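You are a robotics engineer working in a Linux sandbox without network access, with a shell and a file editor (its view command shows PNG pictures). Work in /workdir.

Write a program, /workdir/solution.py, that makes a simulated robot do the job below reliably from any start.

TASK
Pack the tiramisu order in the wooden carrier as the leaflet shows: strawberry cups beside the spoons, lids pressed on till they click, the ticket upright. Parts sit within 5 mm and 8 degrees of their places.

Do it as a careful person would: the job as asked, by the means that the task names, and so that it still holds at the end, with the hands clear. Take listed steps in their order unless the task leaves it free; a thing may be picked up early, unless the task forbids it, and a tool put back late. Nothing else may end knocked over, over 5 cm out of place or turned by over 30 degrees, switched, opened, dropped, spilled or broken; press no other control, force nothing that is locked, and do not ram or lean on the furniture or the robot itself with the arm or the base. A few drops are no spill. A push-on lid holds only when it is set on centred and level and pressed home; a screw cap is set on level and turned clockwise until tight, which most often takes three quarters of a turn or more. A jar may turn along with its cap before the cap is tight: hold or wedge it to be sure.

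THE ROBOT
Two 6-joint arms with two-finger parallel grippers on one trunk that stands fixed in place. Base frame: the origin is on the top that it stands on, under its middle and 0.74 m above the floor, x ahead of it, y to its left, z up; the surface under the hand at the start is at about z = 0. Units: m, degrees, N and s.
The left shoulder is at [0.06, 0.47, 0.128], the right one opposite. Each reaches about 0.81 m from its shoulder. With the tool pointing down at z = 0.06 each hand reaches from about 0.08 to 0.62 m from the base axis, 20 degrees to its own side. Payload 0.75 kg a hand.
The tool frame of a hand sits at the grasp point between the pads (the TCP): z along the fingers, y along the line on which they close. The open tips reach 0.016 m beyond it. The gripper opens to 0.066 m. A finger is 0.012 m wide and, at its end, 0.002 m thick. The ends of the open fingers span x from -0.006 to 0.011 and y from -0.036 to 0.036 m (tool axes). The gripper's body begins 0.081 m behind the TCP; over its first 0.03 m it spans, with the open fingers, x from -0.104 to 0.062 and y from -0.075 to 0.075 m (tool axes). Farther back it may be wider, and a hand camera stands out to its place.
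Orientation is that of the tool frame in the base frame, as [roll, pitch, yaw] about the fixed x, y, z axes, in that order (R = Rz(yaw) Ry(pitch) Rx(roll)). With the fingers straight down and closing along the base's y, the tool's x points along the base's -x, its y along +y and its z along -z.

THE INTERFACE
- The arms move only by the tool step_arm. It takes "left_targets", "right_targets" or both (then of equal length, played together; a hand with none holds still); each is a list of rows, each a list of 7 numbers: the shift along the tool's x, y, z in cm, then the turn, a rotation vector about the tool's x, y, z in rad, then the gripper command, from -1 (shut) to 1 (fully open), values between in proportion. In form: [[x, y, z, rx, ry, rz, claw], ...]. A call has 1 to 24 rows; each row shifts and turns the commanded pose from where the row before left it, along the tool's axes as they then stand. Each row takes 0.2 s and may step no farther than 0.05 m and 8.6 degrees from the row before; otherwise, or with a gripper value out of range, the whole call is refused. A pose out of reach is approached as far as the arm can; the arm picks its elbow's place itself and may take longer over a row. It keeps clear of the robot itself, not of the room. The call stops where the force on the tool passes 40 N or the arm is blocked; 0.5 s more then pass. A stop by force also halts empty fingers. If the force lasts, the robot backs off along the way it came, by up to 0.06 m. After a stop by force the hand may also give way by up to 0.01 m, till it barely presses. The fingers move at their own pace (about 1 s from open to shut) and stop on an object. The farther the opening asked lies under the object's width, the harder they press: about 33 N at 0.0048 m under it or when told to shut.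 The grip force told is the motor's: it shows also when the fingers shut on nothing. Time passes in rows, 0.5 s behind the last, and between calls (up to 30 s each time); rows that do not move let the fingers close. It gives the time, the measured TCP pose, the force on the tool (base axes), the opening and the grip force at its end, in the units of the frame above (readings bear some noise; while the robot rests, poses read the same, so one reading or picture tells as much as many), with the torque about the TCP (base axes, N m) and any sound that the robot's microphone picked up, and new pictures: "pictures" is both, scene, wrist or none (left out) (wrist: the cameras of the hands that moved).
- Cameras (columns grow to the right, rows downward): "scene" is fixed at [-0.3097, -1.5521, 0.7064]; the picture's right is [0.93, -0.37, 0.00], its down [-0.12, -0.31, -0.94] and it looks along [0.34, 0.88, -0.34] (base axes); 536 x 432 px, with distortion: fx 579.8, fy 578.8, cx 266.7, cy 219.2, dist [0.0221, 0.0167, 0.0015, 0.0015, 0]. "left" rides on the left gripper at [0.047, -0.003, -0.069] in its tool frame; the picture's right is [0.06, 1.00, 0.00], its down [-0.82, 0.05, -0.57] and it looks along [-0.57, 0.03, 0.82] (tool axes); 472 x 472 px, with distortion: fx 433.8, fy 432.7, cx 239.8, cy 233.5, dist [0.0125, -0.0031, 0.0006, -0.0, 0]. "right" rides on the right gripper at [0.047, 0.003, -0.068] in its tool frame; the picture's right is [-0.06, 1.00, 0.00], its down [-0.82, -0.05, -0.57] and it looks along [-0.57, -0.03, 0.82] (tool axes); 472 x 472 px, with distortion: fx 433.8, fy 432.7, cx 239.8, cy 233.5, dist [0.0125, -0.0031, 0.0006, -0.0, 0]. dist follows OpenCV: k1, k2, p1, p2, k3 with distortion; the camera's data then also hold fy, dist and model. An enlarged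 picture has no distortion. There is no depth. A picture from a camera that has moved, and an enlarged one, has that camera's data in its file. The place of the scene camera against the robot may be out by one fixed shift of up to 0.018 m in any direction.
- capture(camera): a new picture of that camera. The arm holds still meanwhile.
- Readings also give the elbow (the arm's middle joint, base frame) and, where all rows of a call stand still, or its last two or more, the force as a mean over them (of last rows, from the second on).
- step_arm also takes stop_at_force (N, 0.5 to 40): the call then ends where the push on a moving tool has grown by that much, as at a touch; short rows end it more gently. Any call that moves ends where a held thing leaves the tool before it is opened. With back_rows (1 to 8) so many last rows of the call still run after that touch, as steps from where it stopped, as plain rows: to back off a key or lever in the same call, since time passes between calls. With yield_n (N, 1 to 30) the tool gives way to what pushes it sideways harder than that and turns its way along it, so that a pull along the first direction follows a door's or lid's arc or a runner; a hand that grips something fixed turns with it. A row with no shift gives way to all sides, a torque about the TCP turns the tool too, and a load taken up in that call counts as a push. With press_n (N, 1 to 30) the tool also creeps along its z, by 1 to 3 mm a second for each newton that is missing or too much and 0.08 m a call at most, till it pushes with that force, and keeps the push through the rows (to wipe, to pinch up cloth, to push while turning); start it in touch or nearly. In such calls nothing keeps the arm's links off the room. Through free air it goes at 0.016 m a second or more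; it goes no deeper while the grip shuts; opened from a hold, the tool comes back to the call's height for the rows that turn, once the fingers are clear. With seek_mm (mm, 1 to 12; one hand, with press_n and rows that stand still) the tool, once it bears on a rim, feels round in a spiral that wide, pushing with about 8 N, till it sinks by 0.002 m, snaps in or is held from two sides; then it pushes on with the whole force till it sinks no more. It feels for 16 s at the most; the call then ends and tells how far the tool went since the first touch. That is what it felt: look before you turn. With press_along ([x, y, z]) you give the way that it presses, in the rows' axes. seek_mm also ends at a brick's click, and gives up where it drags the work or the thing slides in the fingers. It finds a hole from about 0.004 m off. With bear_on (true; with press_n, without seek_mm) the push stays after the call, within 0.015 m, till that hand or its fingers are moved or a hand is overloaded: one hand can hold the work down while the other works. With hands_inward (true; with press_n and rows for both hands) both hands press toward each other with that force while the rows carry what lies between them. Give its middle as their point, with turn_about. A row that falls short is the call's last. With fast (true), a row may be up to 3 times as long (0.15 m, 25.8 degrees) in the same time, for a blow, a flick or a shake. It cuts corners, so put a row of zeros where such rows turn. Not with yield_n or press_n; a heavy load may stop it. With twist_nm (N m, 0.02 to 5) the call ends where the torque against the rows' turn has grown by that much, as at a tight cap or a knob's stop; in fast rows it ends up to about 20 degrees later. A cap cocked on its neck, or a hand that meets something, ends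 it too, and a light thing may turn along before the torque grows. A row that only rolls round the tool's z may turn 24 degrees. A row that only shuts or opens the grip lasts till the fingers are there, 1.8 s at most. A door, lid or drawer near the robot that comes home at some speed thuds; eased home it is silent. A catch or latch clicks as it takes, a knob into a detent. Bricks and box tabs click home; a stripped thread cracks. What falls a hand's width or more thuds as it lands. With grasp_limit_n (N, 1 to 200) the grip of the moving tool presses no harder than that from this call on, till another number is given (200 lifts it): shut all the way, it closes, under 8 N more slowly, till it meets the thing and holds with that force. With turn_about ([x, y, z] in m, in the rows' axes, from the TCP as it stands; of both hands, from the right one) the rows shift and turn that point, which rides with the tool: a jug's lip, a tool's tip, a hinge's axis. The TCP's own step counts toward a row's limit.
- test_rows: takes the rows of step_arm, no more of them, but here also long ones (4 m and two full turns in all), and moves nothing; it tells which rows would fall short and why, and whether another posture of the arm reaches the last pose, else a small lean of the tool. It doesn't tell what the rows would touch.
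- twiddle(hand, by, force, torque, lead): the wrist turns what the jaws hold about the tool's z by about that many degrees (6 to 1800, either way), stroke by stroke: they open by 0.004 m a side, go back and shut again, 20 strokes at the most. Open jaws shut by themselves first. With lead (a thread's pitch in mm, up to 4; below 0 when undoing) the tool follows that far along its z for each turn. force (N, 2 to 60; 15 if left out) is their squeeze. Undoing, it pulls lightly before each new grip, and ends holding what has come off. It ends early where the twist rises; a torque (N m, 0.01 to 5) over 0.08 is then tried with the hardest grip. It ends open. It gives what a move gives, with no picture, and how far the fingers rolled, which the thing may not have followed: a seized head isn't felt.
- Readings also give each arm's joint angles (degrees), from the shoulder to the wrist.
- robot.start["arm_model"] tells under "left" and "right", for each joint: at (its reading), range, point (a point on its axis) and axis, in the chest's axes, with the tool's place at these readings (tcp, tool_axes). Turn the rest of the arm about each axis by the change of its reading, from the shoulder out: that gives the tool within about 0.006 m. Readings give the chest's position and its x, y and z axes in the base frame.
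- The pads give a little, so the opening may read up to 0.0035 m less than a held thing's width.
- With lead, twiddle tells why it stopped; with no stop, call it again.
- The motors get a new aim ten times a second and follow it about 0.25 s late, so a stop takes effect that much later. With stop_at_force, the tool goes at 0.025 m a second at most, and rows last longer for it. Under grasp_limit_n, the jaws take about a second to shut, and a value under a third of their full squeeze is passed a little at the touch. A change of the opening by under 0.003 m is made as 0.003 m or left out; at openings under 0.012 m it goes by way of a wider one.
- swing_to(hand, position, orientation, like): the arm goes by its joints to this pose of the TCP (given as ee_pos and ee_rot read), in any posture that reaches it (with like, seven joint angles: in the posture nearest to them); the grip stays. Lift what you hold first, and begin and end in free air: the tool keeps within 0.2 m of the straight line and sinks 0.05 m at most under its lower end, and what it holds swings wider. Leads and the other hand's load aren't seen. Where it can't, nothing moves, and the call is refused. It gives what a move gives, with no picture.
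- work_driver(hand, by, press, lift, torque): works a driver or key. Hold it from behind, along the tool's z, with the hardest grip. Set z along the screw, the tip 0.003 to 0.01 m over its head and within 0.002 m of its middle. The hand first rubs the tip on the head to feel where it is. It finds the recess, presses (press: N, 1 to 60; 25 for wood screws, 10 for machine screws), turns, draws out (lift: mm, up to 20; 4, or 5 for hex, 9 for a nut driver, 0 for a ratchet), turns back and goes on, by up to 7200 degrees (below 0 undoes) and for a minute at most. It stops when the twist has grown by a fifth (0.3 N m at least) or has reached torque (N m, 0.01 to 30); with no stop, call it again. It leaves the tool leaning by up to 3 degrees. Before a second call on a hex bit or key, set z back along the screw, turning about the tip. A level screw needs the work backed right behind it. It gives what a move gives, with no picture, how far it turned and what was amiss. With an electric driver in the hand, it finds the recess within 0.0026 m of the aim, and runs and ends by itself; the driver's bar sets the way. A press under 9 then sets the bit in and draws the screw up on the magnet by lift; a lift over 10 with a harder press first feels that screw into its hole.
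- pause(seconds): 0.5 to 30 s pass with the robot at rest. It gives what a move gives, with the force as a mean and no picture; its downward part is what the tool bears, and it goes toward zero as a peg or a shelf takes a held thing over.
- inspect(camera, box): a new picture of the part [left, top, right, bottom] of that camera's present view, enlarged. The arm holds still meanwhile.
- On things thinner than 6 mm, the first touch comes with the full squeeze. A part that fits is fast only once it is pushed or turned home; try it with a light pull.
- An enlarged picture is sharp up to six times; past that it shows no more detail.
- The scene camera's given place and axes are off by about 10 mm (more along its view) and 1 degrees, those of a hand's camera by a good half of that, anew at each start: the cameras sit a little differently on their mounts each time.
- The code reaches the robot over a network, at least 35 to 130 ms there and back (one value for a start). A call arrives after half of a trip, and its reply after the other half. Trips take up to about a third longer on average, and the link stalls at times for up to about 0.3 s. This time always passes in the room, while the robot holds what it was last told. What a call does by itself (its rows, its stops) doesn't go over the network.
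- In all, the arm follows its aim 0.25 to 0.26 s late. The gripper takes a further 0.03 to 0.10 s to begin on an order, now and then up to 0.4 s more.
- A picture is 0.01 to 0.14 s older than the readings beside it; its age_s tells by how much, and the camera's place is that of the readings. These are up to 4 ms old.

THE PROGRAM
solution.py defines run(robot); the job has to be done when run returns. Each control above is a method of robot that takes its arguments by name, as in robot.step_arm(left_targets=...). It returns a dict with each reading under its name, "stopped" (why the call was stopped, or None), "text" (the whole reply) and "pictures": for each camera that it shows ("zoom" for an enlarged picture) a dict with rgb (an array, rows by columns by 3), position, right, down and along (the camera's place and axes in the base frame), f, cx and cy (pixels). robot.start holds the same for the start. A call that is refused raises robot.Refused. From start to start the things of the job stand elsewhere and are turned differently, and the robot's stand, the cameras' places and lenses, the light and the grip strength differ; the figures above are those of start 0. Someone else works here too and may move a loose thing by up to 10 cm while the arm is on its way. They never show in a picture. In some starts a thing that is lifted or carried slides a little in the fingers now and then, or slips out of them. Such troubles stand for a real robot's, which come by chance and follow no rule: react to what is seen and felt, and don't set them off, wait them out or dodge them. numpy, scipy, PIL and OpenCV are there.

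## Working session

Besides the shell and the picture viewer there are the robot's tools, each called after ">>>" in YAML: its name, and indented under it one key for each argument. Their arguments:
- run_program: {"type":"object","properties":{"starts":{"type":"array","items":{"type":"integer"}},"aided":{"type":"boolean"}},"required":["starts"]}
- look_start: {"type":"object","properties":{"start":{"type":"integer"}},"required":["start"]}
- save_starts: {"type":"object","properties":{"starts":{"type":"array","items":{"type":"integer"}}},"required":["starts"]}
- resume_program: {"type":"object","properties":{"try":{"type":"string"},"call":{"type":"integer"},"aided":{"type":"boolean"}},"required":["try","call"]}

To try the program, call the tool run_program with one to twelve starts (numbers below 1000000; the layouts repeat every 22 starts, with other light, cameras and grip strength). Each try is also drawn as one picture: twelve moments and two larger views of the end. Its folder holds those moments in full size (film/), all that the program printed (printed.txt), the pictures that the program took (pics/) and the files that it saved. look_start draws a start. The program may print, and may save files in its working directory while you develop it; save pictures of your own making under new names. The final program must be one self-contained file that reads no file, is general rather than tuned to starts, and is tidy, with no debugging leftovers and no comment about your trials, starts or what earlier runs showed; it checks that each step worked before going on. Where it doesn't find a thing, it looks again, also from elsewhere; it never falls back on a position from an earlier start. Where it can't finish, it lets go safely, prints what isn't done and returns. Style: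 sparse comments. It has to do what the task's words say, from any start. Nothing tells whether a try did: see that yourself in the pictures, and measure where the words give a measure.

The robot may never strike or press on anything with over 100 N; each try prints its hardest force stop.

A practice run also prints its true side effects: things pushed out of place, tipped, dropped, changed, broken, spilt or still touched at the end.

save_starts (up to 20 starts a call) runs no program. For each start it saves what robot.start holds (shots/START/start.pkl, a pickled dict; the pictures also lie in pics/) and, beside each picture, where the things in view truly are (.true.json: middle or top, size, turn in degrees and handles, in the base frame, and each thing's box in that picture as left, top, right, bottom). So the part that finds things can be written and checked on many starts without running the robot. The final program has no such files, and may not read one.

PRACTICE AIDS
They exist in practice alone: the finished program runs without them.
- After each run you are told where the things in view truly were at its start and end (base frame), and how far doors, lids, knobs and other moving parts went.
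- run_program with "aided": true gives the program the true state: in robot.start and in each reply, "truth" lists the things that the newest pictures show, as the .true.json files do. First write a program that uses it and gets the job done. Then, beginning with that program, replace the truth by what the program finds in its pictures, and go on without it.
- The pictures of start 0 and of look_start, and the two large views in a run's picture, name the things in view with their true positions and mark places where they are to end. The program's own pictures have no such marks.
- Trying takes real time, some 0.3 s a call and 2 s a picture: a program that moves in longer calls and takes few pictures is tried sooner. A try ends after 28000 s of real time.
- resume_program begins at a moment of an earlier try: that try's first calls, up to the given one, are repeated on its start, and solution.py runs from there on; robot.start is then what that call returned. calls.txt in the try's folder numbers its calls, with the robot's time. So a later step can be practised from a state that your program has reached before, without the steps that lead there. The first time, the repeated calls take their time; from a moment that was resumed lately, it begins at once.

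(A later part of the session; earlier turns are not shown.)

```bash
cd /workdir && cat src/f_survey.py; cat src/b_things.py
```

```text
# ---------------------------------------------------------------- finding things

STILL = spread(2, 2, 0.1, 0.1, 0.1, 1.5)
ROUGH = spread(12, 12, 0.1, 0.1, 0.1, 6)
TABLE = ((0.0, 0.66), (-0.62, 0.68))


def expect(room, view, thing, T, cov, doubt=None, partner_at=None):
    """A fit, not yet settled, of a thing near the pose T."""
    arm, back = view.arm, inv(view.camera)
    if doubt is None:  # an arm reckons best near the carrier, on which it is calibrated
        doubt = arm.doubt * (1 if room.carrier.T is None else 1 + (apart(T, room.carrier.T) / 0.3) ** 2)
    cov = cov + seen_from(arm.mount @ back @ T, doubt)
    screens = [(solids, back @ P, thing.kind is SPOON and solids is SPOON.solids)
               for solids, _, P in room.obstacles(arm, thing, partner_at=partner_at)]
    if arm.load not in (None, thing):
        screens.append((arm.load.kind.solids, inv(arm.mount) @ arm.grip, False))
    return Fit(view, thing.kind.shape, back @ T, cov, screens)


def settled(fit, kind):
    sigma, size = np.sqrt(np.diag(fit.cov)), np.abs(np.array(kind.solids)).max() / 2
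    reach = 2.5 * np.hypot(sigma[:3].max(), size * sigma[3:].max()) * fit.view.f[0] / np.linalg.norm(fit.M[:3, 3])
    return fit.settle(int(np.clip(reach, 5, 70)))


def sight(room, view, thing, T, cov, doubt=None):
    """Fits a thing near the pose T.

    A long part's sides match anywhere along it, so it is tried further on too, unless the carrier shades its ends.
    """
    fit = settled(expect(room, view, thing, T, cov, doubt), thing.kind)
    if thing.kind in LONG and fit.support < 0.93 and np.linalg.norm((T - room.carrier.T)[:3, 3]) > 0.035:
        others = [settled(expect(room, view, thing, T @ flat(x, 0), cov + spread(5, 0, 0, 0, 0, 0), doubt), thing.kind)
                  for x in np.linspace(-0.065, 0.065, 10)]
        other = max(others, key=lambda other: other.count * other.support ** 2)
        if other.good and other.count > fit.count and other.support > fit.support + 0.07:
            other.guess = fit.guess
            return other
    return fit


def upright(fit, kind):
    """The pose on the table of a thing that a fit has found."""
    middle = carry(fit.T, UP * kind.height)
    return flat(*middle[:2], 0 if kind.round else yaw_of(fit.T))


def coverage(view, kind, T):
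    """The share of a part's corners that lie in a view."""
    corners = np.reshape([list(itertools.product(*solid.T)) for solid in kind.solids], (-1, 3))
    here = carry(inv(view.camera) @ T, corners)
    return (view.shows(view.project(here)) & (here[:, 2] > 0.02)).mean()


def best_views(views, kind, T, count):
    """The views that show the most of a part, from the nearest."""
    def merit(view):
        return coverage(view, kind, T) ** 2 / np.linalg.norm((view.camera - T)[:3, 3])
    return [view for view in sorted(views, key=merit, reverse=True)[:count] if coverage(view, kind, T) > 0.3]


def plan_view(views, tint, z, xs, ys):
    """The level z seen from above: how much each spot looks like that material, -0.5 to 0.5."""
    points = np.stack([*np.meshgrid(xs, ys), np.full((len(ys), len(xs)), z)], -1).reshape(-1, 3)
    total, weight = np.zeros(len(points)), np.full(len(points), 1e-6)
    for view in views:
        camera = view.camera
        here = carry(inv(camera), points)
        uv = view.project(here)
        w = view.shows(uv) * (here[:, 2] > 0.02) * ((camera[2, 3] - z) / np.linalg.norm(here, axis=1)) ** 4
        total += w * (sample(view.map(tint), uv.reshape(len(ys), len(xs), 2)).ravel() - 0.5)
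        weight += w
    return (total / weight).reshape(len(ys), len(xs)).astype(np.float32)


def candidates(views, kind, area, count, pitch=4 * MM):
    """Likely poses of a part in an area, the best first, by its footprint."""
    reach = int(np.abs(np.array(kind.solids)[:, :, :2]).max() * 1.45 / pitch) + 5
    xs, ys = (np.arange(low - reach * pitch, high + reach * pitch, pitch) for low, high in area)
    image = plan_view(views, "wood or card" if kind is CARRIER else kind.shape.tint, kind.height, xs, ys)
    steps = np.arange(-reach, reach + 1) * pitch
    grid = np.stack(np.meshgrid(steps, steps, [0.0]), -1)[:, :, 0]
    outline = [solid * [1, 1, 0] + [[0, 0, -1], [0, 0, 1]] for solid in kind.solids]
    yaws = np.arange(-40, 41, 4) if kind is LEAFLET else np.arange(0, 1 if kind.round else 180, 4)
    scores = []
    for yaw in yaws * DEG:
        away = np.min([distance(solid, grid @ about(2, yaw), kind.round) for solid in outline], axis=0)
        inside, outside = away < -2 * MM, (away > 3 * MM) & (away < 15 * MM)
        template = (inside / inside.sum() - outside / outside.sum()).astype(np.float32)
        scores.append(cv2.matchTemplate(image, template, cv2.TM_CCORR))
    score, which, found = np.max(scores, axis=0), np.argmax(scores, axis=0), []
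    while len(found) < count and score.max() > 0.25:
        row, column = np.unravel_index(score.argmax(), score.shape)
        found.append(flat(xs[column + reach], ys[row + reach], yaws[which[row, column]] * DEG))
        cv2.circle(score, (int(column), int(row)), max(10, reach // 2), 0, -1)
    return found


def confirm(room, thing, views, guesses, cov):
    """Takes the guess that the views bear out best as the thing's pose."""
    kind = thing.kind
    views = best_views(views, kind, guesses[0], 3)
    trials = [[sight(room, view, thing, T, cov) for view in views] for T in guesses]
    fits = max(trials, key=lambda fits: sum(fit.count * fit.support for fit in fits))
    for fit in fits:
        if fit.good and np.linalg.eigvalsh(fit.cov[:2, :2])[-1] < (3 * MM) ** 2:
            T = upright(fit, kind)
            twins = [t for t in room.standing(thing) if t.kind.round and kind.round]
            if all(apart(T, t.T) > 0.04 for t in twins):
                room.put(thing, T)
                return True
    return False


def orient_rack(room, views, before):
    """Settles which way round the rack stands: as it did before, or else by the ticket."""
    rack = room.rack
    ways = [rack.T, rack.T @ flat(0, 0, np.pi)]
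    if before is not None:
        return room.put(rack, max(ways, key=lambda T: T[:3, 0] @ before[:3, 0]))
    slot = flat(0, RACK_TICKET * MM, 0, TICKET.height)
    xs = np.arange(-0.02, 0.021, 0.004)
    rack.T = max(ways, key=lambda T: plan_view(views, "yellow", slot[2, 3], *((T @ slot)[:2, 3:] + xs)).sum())
    for thing, y in zip(room.all_of(TICKET) + room.all_of(SPOON), (RACK_TICKET,) + RACK_SLOTS):
        room.put(thing, rack.T @ flat(0, y * MM, -np.pi / 2, RACK_FLOOR), rack)


def locate(room, thing, views, anywhere=False):
    """Finds a thing that stands on the table: where it was, or near there, or anywhere."""
    kind, before = thing.kind, thing.T
    if before is not None and confirm(room, thing, views, [before], STILL):
        return True
    area = TABLE if anywhere or before is None else before[:2, 3:] + [-0.13, 0.13]
    for T in candidates(views, kind, area, 10 if kind.round else 4):
        if confirm(room, thing, views, [T @ flat(0, 0, k * np.pi / 2) for k in range(kind.turns)], ROUGH):
            if kind is RACK:
                orient_rack(room, views, before)
            return True
    return False


def calibrate(arms, fits):
    """Fits both arms' errors to sightings of one part that lies still on the table."""
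    count = len(ERROR_SIZES)
    start = np.r_[fits[0].T[:2, 3], yaw_of(fits[0].T)]
    weights = []
    for fit in fits:
        cov = fit.cov + seen_from(fit.view.arm.mount @ fit.M, spread(0.4, 0.4, 0.4, 0.12, 0.12, 0.12))
        weights.append(np.linalg.inv(np.linalg.cholesky(cov)))

    def place(x):
        return flat(*(start + x[2 * count:] * [50 * MM, 50 * MM, 10 * DEG]))

    def misses(x):
        for arm, errors in zip(arms, x[:2 * count].reshape(2, count)):
            arm.errors = errors * ERROR_SIZES
        back = inv(place(x))
        return np.array([weight @ untwist(back @ fit.view.camera @ fit.M) for fit, weight in zip(fits, weights)])

    x = np.concatenate([arm.errors / ERROR_SIZES for arm in arms] + [np.zeros(3)])
    for tolerance in (1e6, 100, 25, 15):
        miss = misses(x)
        trust = 1 / np.sqrt(1 + (miss ** 2).sum(1, keepdims=True) / tolerance)
        J = np.array([((misses(x + step) - miss) * trust).ravel() * 1e3 for step in np.eye(len(x)) * 1e-3]).T
        x = x - np.linalg.solve(J.T @ J + np.eye(len(x)), J.T @ (miss * trust).ravel() + x)
    misses(x)
    return place(x)


def scan(room, arm, outlooks, opening=OPEN):
    room.park(arm.partner)
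    views = []
    for place in outlooks:
        room.travel(arm, outlook(arm, *place), opening)
        views.append(room.look(arm))
    return views


def find_mount(arm, views):
    """Finds the camera's place on the hand from the fingers, which stay put in its pictures; False if it can't."""
    view = View({**views[0].picture, "rgb": np.mean([view.picture["rgb"] for view in views], axis=0)}, arm)
    view.free[2:-2, 3:-2] = True
    told = arm.mount
    cov = seen_from(inv(told), spread(6, 6, 6, 0.35, 0.35, 0.35))
    fits = [Fit(view, Fingers(view.width), inv(told @ pose(UP * depth * MM)), cov).settle(70)
            for depth in range(-30, 31, 6)]
    best = max(fits, key=lambda fit: fit.count * fit.support)
    found = best.support > 0.6 and best.count >= 55
    if found:
        arm.mount = inv(best.M)
    return found


def first_scan(room, arm):
    """Looks over the table, and learns from those pictures how the camera sits and sees."""
    views = scan(room, arm, OUTLOOKS)
    # a camera that sits far forward has both fingers in sight only when they are partly shut
    if not (find_mount(arm, views) or find_mount(arm, scan(room, arm, OTHER_OUTLOOKS, 42 * MM))):
        raise Trouble(f"the {arm.hand} camera doesn't find its fingers")
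    arm.grey = np.median([view.grey for view in views], axis=0)
    arm.table = np.median([view.table for view in views])
    for view in views:
        view.develop()
    return views


def spot_carrier(room, view, doubt):
    """Fits the carrier in a view whose arm may be far off in its reckoning."""
    carrier = room.carrier
    fits = [sight(room, view, carrier, carrier.T, STILL, doubt)]
    if fits[0].support < 0.9:
        for T in candidates([view], CARRIER, carrier.T[:2, 3:] + [-0.13, 0.13], 1):
            quarters = np.round((yaw_of(carrier.T) - yaw_of(T)) / (np.pi / 2))
            fits.append(sight(room, view, carrier, T @ flat(0, 0, quarters * np.pi / 2), STILL, doubt))
        fits += [sight(room, view, carrier, fit.T, STILL, doubt) for fit in fits if fit.support > 0.3]
    return max(fits, key=lambda fit: fit.count * fit.support)


def calibrate_on_carrier(room, views, needed):
    """Calibrates the arms, on the clearest sightings first; False unless so many of each camera's then agree."""
    carrier = room.carrier
    for doubt, least in (UNTRIED, 0.8), (TRIED, 0.7), (CALIBRATED, 0.7):
        fits = [spot_carrier(room, view, doubt) for view in views if coverage(view, CARRIER, carrier.T) > 0.1]
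        fits = [fit for fit in fits if fit.support > least and fit.count > 80]
        if {fit.view.arm for fit in fits} != set(room.arms):
            return False
        carrier.T = calibrate(room.arms, fits)
    agreed = [fit.view.arm for fit in fits if np.linalg.norm((fit.T - carrier.T)[:3, 3]) < 5 * MM]
    return all(agreed.count(arm) >= needed for arm in room.arms)


def understand(room, views, doubt):
    """Finds all that the views show, given how far the arms' reckoning may be off."""
    for arm in room.arms:
        arm.doubt = doubt
    for T in candidates(views, LEAFLET, TABLE, 1):
        room.leaflet.T = T @ pose((-5 * MM, 0, 0), about(1, 27 * DEG))  # it leans back
    for thing in room.all_of(RACK, ICE, HOLDER, STRAWBERRY, COFFEE, LID):
        locate(room, thing, views)
    return room.leaflet.T is not None and room.rack.T is not None


def circle_carrier(room, arm, views):
    """Pictures of the carrier from postures unlike those of the views so far."""
    poses = room.vantages(arm, room.carrier.middle, (0.26, 0.32))
    seen, more = [view.q for view in views if view.arm is arm], []
    for _ in range(min(5, len(poses))):
        seen.append(arm.angles(poses[np.linalg.norm(arm.angles(poses)[:, None] - seen, axis=2).min(1).argmax()]))
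        try:
            room.travel(arm, arm.tool(seen[-1]))
        except Blocked:
            continue
        more.append(room.look(arm))
    room.park(arm)
    return more


def survey(room):
    """Finds the things on the table and calibrates both arms on the carrier."""
    views = []
    for again in False, True:
        for arm in room.arms:
            views += scan(room, arm, OTHER_OUTLOOKS) if again else first_scan(room, arm)
        calibrated = locate(room, room.carrier, views) and calibrate_on_carrier(room, views, 1)
        if calibrated and understand(room, views, TRIED):
            break
    if not calibrated:
        raise Trouble("the cameras don't both find the carrier")
    for _ in range(3):
        for arm in room.arms[::-1]:
            views += circle_carrier(room, arm, views)
        if calibrate_on_carrier(room, views, 4):
            understand(room, views, CALIBRATED)
            return
        locate(room, room.carrier, views[-5:])
    raise Trouble("the cameras don't agree on the carrier")

# ---------------------------------------------------------------- the parts
# Each part's frame lies under its middle. The carrier's x points to the spoons, its y to the ticket.

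class Kind:
    def __init__(self, name, shape, solids, height, turns, round_=False):
        self.name, self.shape, self.solids, self.round = name, shape, solids, round_
        self.height = height * MM  # where its footprint shows best
        self.turns = turns  # how many yaws its footprint allows


def carrier_shape():
    solids = [box(-100, 100, -95, 95, 0, 5), box(100, 120, -80, 80, 0, 40), box(-40, 40, 95, 109, 0, 40)]
    for s in (-1, 1):
        solids += [np.sort(part * [s, s, 1], axis=0) for part in (
            box(94, 100, -95, 95, 0, 40), box(-100, 100, 89, 95, 0, 40), box(86.2, 94, -89, 89, 5, 31),
            box(-60, 60, 19.5, 22.5, 5, 13), box(77, 80, -14, 14, 5, 13))]
    slots = [box(108, 112.3, y - 9.8, y + 9.8, 0, 40) for y in SPOON_SLOTS]
    return Blocks("wood", solids, slots + [box(-31.5, 31.5, 100.3, 103.7, 0, 40)])


def spoon_profile():
    end = [(8.5 * np.sin(a), 8.5 - 8.5 * np.cos(a)) for a in np.linspace(0, np.pi / 2, 9)]
    half = end + [(8.5 - 2.75 * np.exp(-((z - 47) / 18) ** 2), z) for z in range(11, 47, 4)]
    return half + [(width, 94 - z) for width, z in half[::-1]]


def cup(name, tint):
    return Kind(name, Dessert(tint), [box(-25.5, 25.5, -25.5, 25.5, 0, 60)], 56, 1, True)


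FLOOR, LEDGE, LID_SEAT, SPOON_FLOOR, TICKET_FLOOR = np.array([5, 31, 53, 8, 20]) * MM
SPOON_SLOTS = (-60, -20, 20, 60)
RACK_SLOTS = (-5.5, 34.5, 74.5, 114.5)
RACK_TICKET, RACK_FLOOR, RACK_TOP = -85.5, 6 * MM, 30 * MM
HOLES = tuple(itertools.product((42, -42), (48, -48)))
CARRIER = Kind("carrier", carrier_shape(), carrier_shape().solids, 25, 4)
ICE = Kind("ice pack", Hull("blue", rounded((150, 36, 24), 5)), [box(-75, 75, -18, 18, 0, 24)], 14, 1)
CARD = [box(-92.4, 92.4, -87.4, 87.4, 0, 3), box(-45, 45, -2, 2, 3, 58)]
HOLDER = Kind("pot holder", Blocks("card", CARD, holes=[np.array([x, y, 24.5, 3]) * MM for x, y in HOLES]), CARD, 2, 2)
STRAWBERRY, COFFEE = cup("strawberry cup", "red"), cup("coffee cup", "cocoa")
LID = Kind("lid", Hull("white", turned([(27.8, 0), (28.1, 2), (28.1, 9), (25.8, 14), (23, 16.3)])),
           [box(-28, 28, -28, 28, 0, 16.5)], 9, 1, True)
SPOON = Kind("spoon", Plate("wood", spoon_profile(), 2), [box(-1, 1, -8.5, 8.5, 0, 94)], 47, 1)
TICKET = Kind("ticket", Hull("yellow", rounded((60, 1.5, 85), 0)), [box(-30, 30, -1, 1, 0, 85)], 55, 1)
RACK = Kind("rack", Blocks("card", [box(-16, 16, -135, 135, 0, 30)]), [box(-16, 16, -135, 135, 0, 30)], 20, 1)
LEAFLET = Kind("leaflet", Hull("white", np.zeros((1, 3))), [box(0, 200, -212, 212, 0, 300)], 0, 1)
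FLAT, LONG = (SPOON, TICKET), (ICE, HOLDER)
ORDER = [ICE, HOLDER] + [STRAWBERRY] * 2 + [COFFEE] * 2 + [LID] * 4 + [SPOON] * 4 + [TICKET]
```

```bash
cd /workdir && grep -H "TROUBLE" runs/0[3-5]*/out.txt | grep -i "slip\|lost\|left" | cut -c1-150 | awk -F: '!s[$1]++'; ls -d runs/0[3-5]*/out.txt | wc -l; cat src/b_shapes.py src/c_vision.py
```

```text
runs/030_start53/out.txt:  65   118 pick TROUBLE the ice pack slipped out of the fingers
runs/031_start64/out.txt: 763   994 pick TROUBLE the spoon slipped out of the fingers
runs/035_start74/out.txt: 281   430 place TROUBLE the coffee cup slipped out of the fingers
runs/036_start78/out.txt:  68   127 place TROUBLE the ice pack slipped out of the fingers
runs/038_start83/out.txt: 162   233 put_back TROUBLE a move of the left arm was refused
runs/040_start78/out.txt: 127   200 lower TROUBLE the left arm doesn't reach that far
runs/040_start85/out.txt: 248   377 put_back TROUBLE something is where the left hand should go
runs/040_start86/out.txt:  66   124 put_back TROUBLE something is where the left hand should go
runs/041_start85/out.txt: 100   180 pick TROUBLE the ice pack slipped out of the fingers
runs/053_start132/out.txt:  64   122 pick TROUBLE the ice pack slipped out of the fingers
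runs/053_start153/out.txt: 313   461 put_back TROUBLE something is where the left hand should go
runs/054_start308/out.txt:  64   117 pick TROUBLE the ice pack slipped out of the fingers
114

# ---------------------------------------------------------------- shapes

RIM, SLOT, CREASE = 0, 1, 2
FINE = 3
TIP = 16.0 * MM


def box(x0, x1, y0, y1, z0, z1):
    return np.array([[x0, y0, z0], [x1, y1, z1]]) * MM


def hides(solids, eye, points, margin=0.0, beyond=False):
    """Which sight lines from the eye to the points, or on beyond them, pass through any of the boxes."""
    ray = np.ascontiguousarray((points - eye).T)
    t = (np.array(solids) + [[-margin], [margin]] - eye)[..., None] / np.where(np.abs(ray) < 1e-9, 1e-9, ray)
    enter, leave = t.min(1).max(1), t.max(1).min(1)
    return ((enter < leave) & (leave > 0) & (beyond | (enter < 1))).any(0)


def circle(radius, z, count, centre=(0, 0)):
    angle = np.arange(count) * 2 * np.pi / count
    radial = np.c_[np.cos(angle), np.sin(angle), np.zeros(count)]
    return np.r_[centre, z] + radius * radial, radial, np.cross(UP, radial)


class Blocks:
    """A thing made of boxes, with slots and round holes in their tops."""

    def __init__(self, tint, solids, slots=(), holes=(), pitch=4 * MM):
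        self.tint, self.solids, self.rows = tint, solids, []
        for solid in solids:
            for axis, side in itertools.product(range(3), (0, 1)):
                if axis == 2 or solid[1, 2] - solid[0, 2] > 4 * MM:  # the walls of a sheet blur with its top
                    self.add_face(solid, axis, side, pitch, CREASE, 1)
        for slot in slots:
            self.add_face(slot, 2, 1, pitch / 2, SLOT, -1)
        for x, y, radius, z in holes:
            points, radial, along = circle(radius, z, 56, (x, y))
            self.add(points, along, -radial, UP, RIM)
        self.points, self.along, self.out, self.face, self.kind = map(np.concatenate, zip(*self.rows))

    def add(self, points, along, out, face, kind):
        vectors = [np.broadcast_to(v, points.shape) for v in (along, out, face)]
        self.rows.append((points, *vectors, np.full(len(points), kind)))

    def add_face(self, solid, axis, side, pitch, kind, sense):
        axes = np.eye(3)
        face = axes[axis] * (2 * side - 1)
        for across, end in itertools.product(set(range(3)) - {axis}, (0, 1)):
            run = 3 - axis - across
            length = solid[1, run] - solid[0, run]
            count = max(1, int(length / pitch))
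            points = np.zeros((count, 3))
            points[:, axis], points[:, across] = solid[side, axis], solid[end, across]
            points[:, run] = solid[0, run] + (np.arange(count) + 0.5) / count * length
            out = axes[across] * (2 * end - 1) * sense
            if kind != SLOT:
                points = points[~self.holds(points + (out - face) * 0.3 * MM)
                                & ~self.holds(points + (face - out) * 0.3 * MM)]
            self.add(points, axes[run], out, face, kind)

    def holds(self, points):
        return np.any([((points > s[0]) & (points < s[1])).all(1) for s in self.solids], axis=0)

    def edges(self, eye):
        sight = unit(eye - self.points)
        brink = (sight * self.out).sum(1) < 0.02
        keep = ((sight * self.face).sum(1) > 0.02) & ~hides(self.solids, eye, self.points, -0.2 * MM)
        outside = self.points + (self.out + self.face) * MM
        backed = hides(self.solids, eye, outside, beyond=True)
        kind = np.where((self.kind == CREASE) & brink & ~backed, RIM, self.kind)
        keep &= np.where(kind == CREASE, self.face[:, 2] > 0.5, brink | (kind == SLOT))
        return self.points[keep], self.along[keep], self.out[keep], kind[keep]


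class Hull:
    """A convex thing, known by its outline."""

    def __init__(self, tint, corners):
        self.tint, self.corners, self.middle = tint, corners, corners.mean(0)

    def edges(self, eye):
        ahead = unit(self.middle - eye)
        across = unit(np.cross(ahead, [0.6, 0.7, 0.1]))
        rays = self.corners - eye
        image = rays @ np.c_[across, np.cross(ahead, across)] / np.maximum(rays @ ahead, 1e-3)[:, None]
        ring = cv2.convexHull(image.astype(np.float32), returnPoints=False).ravel()
        ring = np.r_[ring, ring[0]]
        length = np.r_[0, np.cumsum(np.linalg.norm(np.diff(image[ring], axis=0), axis=1))]
        at = np.interp((np.arange(96) + 0.5) / 96 * length[-1], length, np.arange(len(ring)))
        first, second = self.corners[ring[at.astype(int)]], self.corners[ring[at.astype(int) + 1]]
        points, along = first + (second - first) * (at % 1)[:, None], unit(second - first)
        out = unit(np.cross(along, points - eye))
        out *= np.sign((out * (points - self.middle)).sum(1))[:, None]
        return points, along, out, np.full(len(points), RIM)


class Dessert:
    """What shows of a dessert in its clear cup: its top through the mouth, and two layers of cream."""

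    TOP, MOUTH = (24, 54.7), (24.65, 61)
    CREAM = (((21.45, 15.2), (22.3, 27.1)), ((23.1, 39), (23.8, 49)))

    def __init__(self, tint):
        self.tint = tint

    def edges(self, eye):
        rows = []
        for (radius, z), (other_radius, other_z) in np.array([(self.TOP, self.MOUTH), (self.MOUTH, self.TOP)]) * MM:
            points, radial, along = circle(radius, z, 72)
            through = eye + (points - eye) * (other_z - eye[2]) / (z - eye[2])
            keep = np.hypot(*through[:, :2].T) < other_radius
            rows.append((points[keep], along[keep], radial[keep], np.full(keep.sum(), RIM)))
        for layer in np.array(self.CREAM) * MM:
            low, high = (circle(*ring, 40)[0] for ring in layer)
            _, radial, along = circle(1, 0, 40)
            slope = unit(high - low)
            facing = (unit(eye - low) * np.cross(along, slope)).sum(1)
            keep = facing > max(0.3, 1.5 * np.linalg.norm(eye - low[0]))
            for points, way in (low, -1), (high, 1):
                rows.append((points[keep], along[keep], way * slope[keep], np.full(keep.sum(), SLOT)))
            for i in np.flatnonzero(facing * np.roll(facing, 1) < 0) if keep.any() else ():
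                share = facing[i] / (facing[i] - facing[i - 1])
                a, b = (ring[i] + (ring[i - 1] - ring[i]) * share for ring in (low, high))
                rows.append((np.linspace(a, b, 7)[1:-1], [slope[i]] * 5, [radial[i]] * 5, [SLOT] * 5))
        return map(np.concatenate, zip(*rows))


def turned(profile):
    """Points on a body of revolution, from (radius, height) in mm."""
    return np.vstack([circle(radius * MM, z * MM, 48)[0] for radius, z in profile])


def rounded(size, radius):
    """Points on a box with round edges that stands on the origin."""
    ball = unit(np.array([p for p in itertools.product(range(-3, 4), repeat=3) if max(map(abs, p)) == 3], float))
    inner = np.array(size) / 2 - radius
    corners = [ball[(ball * s >= 0).all(1)] * radius + inner * s for s in itertools.product((-1, 1), repeat=3)]
    return (np.vstack(corners) + UP * size[2] / 2) * MM


class Plate:
    """A flat thing, thin along x, from its half width at some heights in mm."""

    def __init__(self, tint, profile, thickness):
        self.tint = tint
        half, z = np.array(profile).T * MM
        ring = np.c_[np.zeros(2 * len(z)), np.r_[half, -half[::-1]], np.r_[z, z[::-1]]]
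        length = np.r_[0, np.cumsum(np.linalg.norm(np.diff(ring, axis=0), axis=1))]
        ring = np.array([np.interp(np.linspace(0, length[-1], 120), length, c) for c in ring.T]).T
        middle, along = (ring[1:] + ring[:-1]) / 2, unit(np.diff(ring, axis=0))
        self.face = np.repeat([[1.0, 0, 0], [-1.0, 0, 0]], len(middle), axis=0)
        self.points = np.tile(middle, (2, 1)) + self.face * thickness * MM / 2
        self.along = np.tile(along, (2, 1))
        self.side = np.cross(self.along, [1, 0, 0])

    def edges(self, eye):
        sight = eye - self.points
        face, side = (sight * self.face).sum(1) > 0, (sight * self.side).sum(1) > 0
        keep = face != side
        return (self.points[keep], self.along[keep], (self.face + self.side)[keep], np.full(keep.sum(), RIM))


def finger(width, side):
    """Corners of a finger as its camera sees it, in the tool's frame: seven of its blade, four of its slide."""
    corners = np.array([[7.6, 1.5, 0], [7.6, 0, 0], [-2.4, 0, 0], [15.3, 19.7, -40], [-22.2, 5.5, -55], [19, 25, -55],
                        [19, 5.5, -55], [20.3, 5, -55], [20.3, 40, -55], [-22, 5.5, -55], [-22, 40, -55]]) * MM
    return (corners + [0, width / 2, TIP]) * [1, side, 1]


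class Fingers:
    tint = "dark"

    def __init__(self, width):
        rows = []
        for side in (-1, 1):
            c = finger(width, side)
            for a, b, count, out in ((0, 3, 30, (1, side, 1)), (0, 1, 1, (1, 0, 1)),
                                     (1, 2, 8, (0, -side, 1)), (2, 4, 30, (-1, -side, 0))):
                share = (np.arange(count)[:, None] + 0.7) / (count + 0.4)
                points = c[a] + (c[b] - c[a]) * share
                rows.append((points, np.tile(unit(c[b] - c[a]), (count, 1)), np.tile(out, (count, 1))))
        self.points, self.along, self.out = map(np.concatenate, zip(*rows))

    def edges(self, eye):
        return self.points, self.along, self.out, np.full(len(self.points), RIM)

# ---------------------------------------------------------------- pictures

# hue (degrees) and least saturation in the plane of log(R/G), log(G/B)
TINTS = {"wood": (10, 30, 0.24), "card": (29, 50, 0.3), "yellow": (-8, 15, 0.65), "blue": (-150, -85, 0.4),
         "red": (70, 115, 0.7), "cocoa": (44, 62, 0.33), "wood or card": (10, 50, 0.24)}


def ramp(x, at, width):
    return np.clip((x - at) / width + 0.5, 0, 1)


class View:
    """One picture of a hand camera, with the arm's readings at that moment."""

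    def __init__(self, picture, arm):
        self.picture, self.arm, self.q, self.width = picture, arm, arm.q.copy(), arm.width
        self.rgb = cv2.GaussianBlur(picture["rgb"].astype(np.float32), (0, 0), 0.7)
        self.size = np.array(self.rgb.shape[1::-1])
        self.f = np.array([picture["f"], picture.get("fy", picture["f"])])
        self.c = np.array([picture["cx"], picture["cy"]])
        self.dist = np.array(picture.get("dist", np.zeros(5)), float)
        self.develop()

    def develop(self):
        self.tint, self.likeness = None, None
        self.cover(self.arm.mount)
        logs = np.log(cv2.GaussianBlur(self.rgb, (0, 0), 0.8) + 3)
        chroma = logs[..., :2] - logs[..., 1:]
        self.level = logs.mean(2)
        self.grey = self.arm.grey
        if self.grey is None:
            self.grey = np.zeros(2)
            for radius in (0.25, 0.12, 0.06):
                dull = self.free & (np.abs(chroma - self.grey).max(2) < radius) & (self.level > 3.6)
                if dull.mean() > 0.05:
                    self.grey = np.median(chroma[dull], axis=0)
        self.chroma = np.moveaxis(chroma - self.grey, 2, 0).astype(np.float16, order="C")
        self.table = min(np.percentile(self.level[self.free], 35), self.arm.table + 0.15)

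    @property
    def camera(self):
        return self.arm.tool(self.q) @ self.arm.mount

    def moved(self, q):
        """The same field of view, from another posture."""
        view = copy.copy(self)
        view.q = q
        return view

    def cover(self, mount):
        """Marks the pixels that no finger hides."""
        hidden = np.zeros(self.rgb.shape[:2], np.uint8)
        for side in (-1, 1):
            corners = self.project(carry(inv(mount), finger(self.width, side)), lens=False)
            for part in np.split(corners.round().astype(np.int32), [7]):
                cv2.fillConvexPoly(hidden, cv2.convexHull(part), 1)
        self.free = cv2.dilate(hidden, np.ones((9, 9), np.uint8)) == 0
        self.free[:2] = self.free[-2:] = self.free[:, :3] = self.free[:, -2:] = False

    def project(self, points, lens=True):
        xy = points[:, :2] / np.maximum(points[:, 2:], 0.005)
        if lens:
            k1, k2, p1, p2 = self.dist[:4]
            x, y = np.clip(xy, -1, 1).T
            r2 = x * x + y * y
            bend = k1 * r2 + k2 * r2 * r2
            xy = xy + np.c_[x * bend + 2 * p1 * x * y + p2 * (r2 + 2 * x * x),
                            y * bend + 2 * p2 * x * y + p1 * (r2 + 2 * y * y)]
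        return xy * self.f + self.c

    def shows(self, uv):
        inside = ((uv >= 0) & (uv <= self.size - 1)).all(1)
        u, v = np.clip(uv, 0, self.size - 1).round().astype(int).T
        return inside & self.free[v, u]

    def map(self, tint):
        """How much each pixel looks like that material, 0 to 1."""
        if tint != self.tint:
            a, b = self.chroma.astype(np.float32)
            hue, saturation = np.arctan2(a, b) / DEG, np.hypot(a, b)
            if tint == "white":
                bright = self.level + 2.5 * np.clip(a + b, 0, 0.2)  # what lies in shade looks warmer
                m = ramp(bright, self.table + 0.36, 0.4) * ramp(-saturation, -0.23, 0.1)
            elif tint == "dark":
                m = ramp(-self.level, 0.4 - self.table, 0.5)
            else:
                low, high, least = TINTS[tint]
                m = ramp(hue, low, 4) * ramp(-hue, -high, 4) * ramp(saturation, least, least * 0.8)
            self.tint, self.likeness = tint, m.astype(np.float32)
        return self.likeness


def sample(image, uv):
    uv = uv.astype(np.float32)
    return cv2.remap(image, uv[..., 0], uv[..., 1], cv2.INTER_LINEAR, borderMode=cv2.BORDER_REPLICATE)


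def profiles(image, uv, normal, steps):
    along = np.c_[-normal[:, 1], normal[:, 0]]
    line = uv[:, None] + steps[None, :, None] * normal[:, None]
    return sum(sample(image, line + k * along[:, None]) for k in (-1.5, 0, 1.5)) / 3


def peak(score, steps):
    rows = np.arange(len(score))
    best = score.argmax(1)
    at = np.clip(best, 1, score.shape[1] - 2)
    left, top, right = score[rows, at - 1], score[rows, at], score[rows, at + 1]
    nudge = np.clip(0.5 * (left - right) / np.minimum(left - 2 * top + right, -1e-6), -1, 1)
    return steps[at] + nudge * (steps[1] - steps[0]), np.where(best == at, top, 0)


def find_edges(view, tint, uv, normal, kind, reach):
    """Offset of the edge along each normal, and how far to trust it."""
    offset, weight = np.zeros(len(uv)), np.zeros(len(uv))
    if reach > FINE:
        steps = np.arange(-reach - 4, reach + 4.5)
        near = 1 - 0.3 * (steps[4:-4] / reach) ** 2
        for which, image, gain in ((RIM, view.map(tint), 1.0), (SLOT, view.level, 1.5)):
            rows = kind == which
            if rows.any():
                line = profiles(image, uv[rows], normal[rows], steps)
                fall = sum(line[:, 4 - k:-4 - k] - line[:, 4 + k:len(steps) - 4 + k] for k in (1, 2, 3, 4))
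                offset[rows], strength = peak(fall * gain / 4 * near, steps[4:-4])
                weight[rows] = ramp(strength, 0.4, 0.4)
    else:
        steps = np.arange(-reach - 1.5, reach + 1.6, 0.5)
        line = profiles(view.rgb, uv, normal, steps)
        change = line[:, :-4] - line[:, 4:]
        grey = change.mean(2)
        score = np.sqrt(grey ** 2 + 2 * ((change - grey[..., None]) ** 2).mean(2))
        score = np.where((kind == SLOT)[:, None], grey, score)
        offset, strength = peak(score, steps[2:-2])
        weight = ramp(strength, 8, 10) * np.where(kind == CREASE, 0.3, 1)
    return offset, weight * view.shows(uv + normal * offset[:, None])


class Fit:
    """A shape's pose in the camera's frame, from its edges and a guess with covariance."""

    def __init__(self, view, shape, guess, cov, behind=()):
        self.view, self.shape, self.behind = view, shape, behind
        self.guess, self.prior, self.M = guess, np.linalg.inv(cov), guess
        self.info, self.support, self.edged, self.count = np.zeros((6, 6)), 0.0, 0.0, 0

    def foresee(self):
        """The covariance that the edges in view would leave."""
        points, uv, normal, kind = self.outline()
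        self.solve(points, uv, normal, np.where(kind == CREASE, 0.3, 1), 0.7, rounds=1)
        return self.cov

    def settle(self, reach):
        """Moves the shape onto edges that lie within so many pixels."""
        view, shape = self.view, self.shape
        if reach > 12:
            self.slide(reach)
        for step in (24, 18, 12, 12, 8, 5, 5, FINE, 2, 2):
            if step <= max(reach, FINE):
                points, uv, normal, kind = self.outline()
                if len(points) < 8:
                    return self
                offset, weight = find_edges(view, shape.tint, uv, normal, kind, step)
                self.solve(points, uv + normal * offset[:, None], normal, weight, max(0.7, step / 3))
        sure = kind != CREASE
        miss = np.abs(((view.project(carry(self.M, points)) - uv) * normal).sum(1) - offset)
        good = (weight > 0.25) & (miss < 1.3) & sure
        inner = sample(view.map(shape.tint), np.array([uv - 3 * normal, uv - 8 * normal])).max(0)
        self.count = int((good & ((inner > 0.3) | (kind != RIM))).sum())
        self.support, self.edged = np.array([self.count, good.sum()]) / max(sure.sum(), 8)
        return self

    def outline(self):
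        eye = inv(self.M)[:3, 3]
        points, along, out, kind = self.shape.edges(eye)
        here = carry(self.M, points)
        uv = self.view.project(here)
        tangent = unit(self.view.project(carry(self.M, points + along * 1e-4)) - uv)
        normal = np.c_[-tangent[:, 1], tangent[:, 0]]
        outward = self.view.project(carry(self.M, points + out * 1e-4)) - uv
        normal *= np.where((normal * outward).sum(1) < 0, -1, 1)[:, None]
        keep = (here[:, 2] > 0.02) & self.view.shows(uv)
        for solids, M, alike in self.behind:  # no edge shows against a thing that looks alike
            back = inv(M)
            keep &= ~hides(solids, back[:3, 3], carry(back, here), alike * 4 * MM, alike)
        return points[keep], uv[keep], normal[keep], kind[keep]

    def slide(self, reach):
        """Shifts the whole outline to where the colours suit it best."""
        points, uv, normal, kind = self.outline()
        rim = kind == RIM
        if rim.sum() < 8:
            return
        points, uv, normal = points[rim], uv[rim], normal[rim]
        image = np.where(self.view.free, self.view.map(self.shape.tint), np.nan)
        grid = np.arange(-reach, reach + 1, 3.0)
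        shifts = np.stack(np.meshgrid(grid, grid), -1).reshape(-1, 1, 2)
        score = sum(np.nan_to_num(sample(image, uv + shifts - k * normal)
                                  - sample(image, uv + shifts + k * normal)).mean(1) for k in (3, 8))
        best = shifts[np.argmax(score - 0.15 * (shifts[:, 0] ** 2).sum(1) / reach ** 2), 0]
        self.solve(points, uv + best, normal, np.full(len(uv), 0.3), 30)

    def solve(self, points, target, normal, weight, scale, rounds=4):
        for _ in range(rounds):
            here = carry(self.M, points)
            miss = ((self.view.project(here) - target) * normal).sum(1)
            slope = normal * self.view.f / here[:, 2:]
            slope = np.c_[slope, -(slope * here[:, :2]).sum(1) / here[:, 2]] @ self.M[:3, :3]
            J = np.c_[slope, np.cross(points, slope)]
            # neighbouring samples share their errors
            w = weight / (1 + (miss / scale) ** 2) ** 2 / (4 * min(scale, 2) ** 2)
            self.info = J.T @ (J * w[:, None])
            pull = J.T @ (w * miss) + self.prior @ untwist(inv(self.guess) @ self.M)
            self.M = self.M @ twist(-np.linalg.solve(self.info + self.prior, pull))

    @property
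    def cov(self):
        return np.linalg.inv(self.info + self.prior)

    @property
    def good(self):
        return self.support > 0.4 and self.support + self.edged > 1.2 and self.count >= 20

    @property
    def T(self):
        """Where the shape is as the camera's arm reckons."""
        return self.view.camera @ self.M
```

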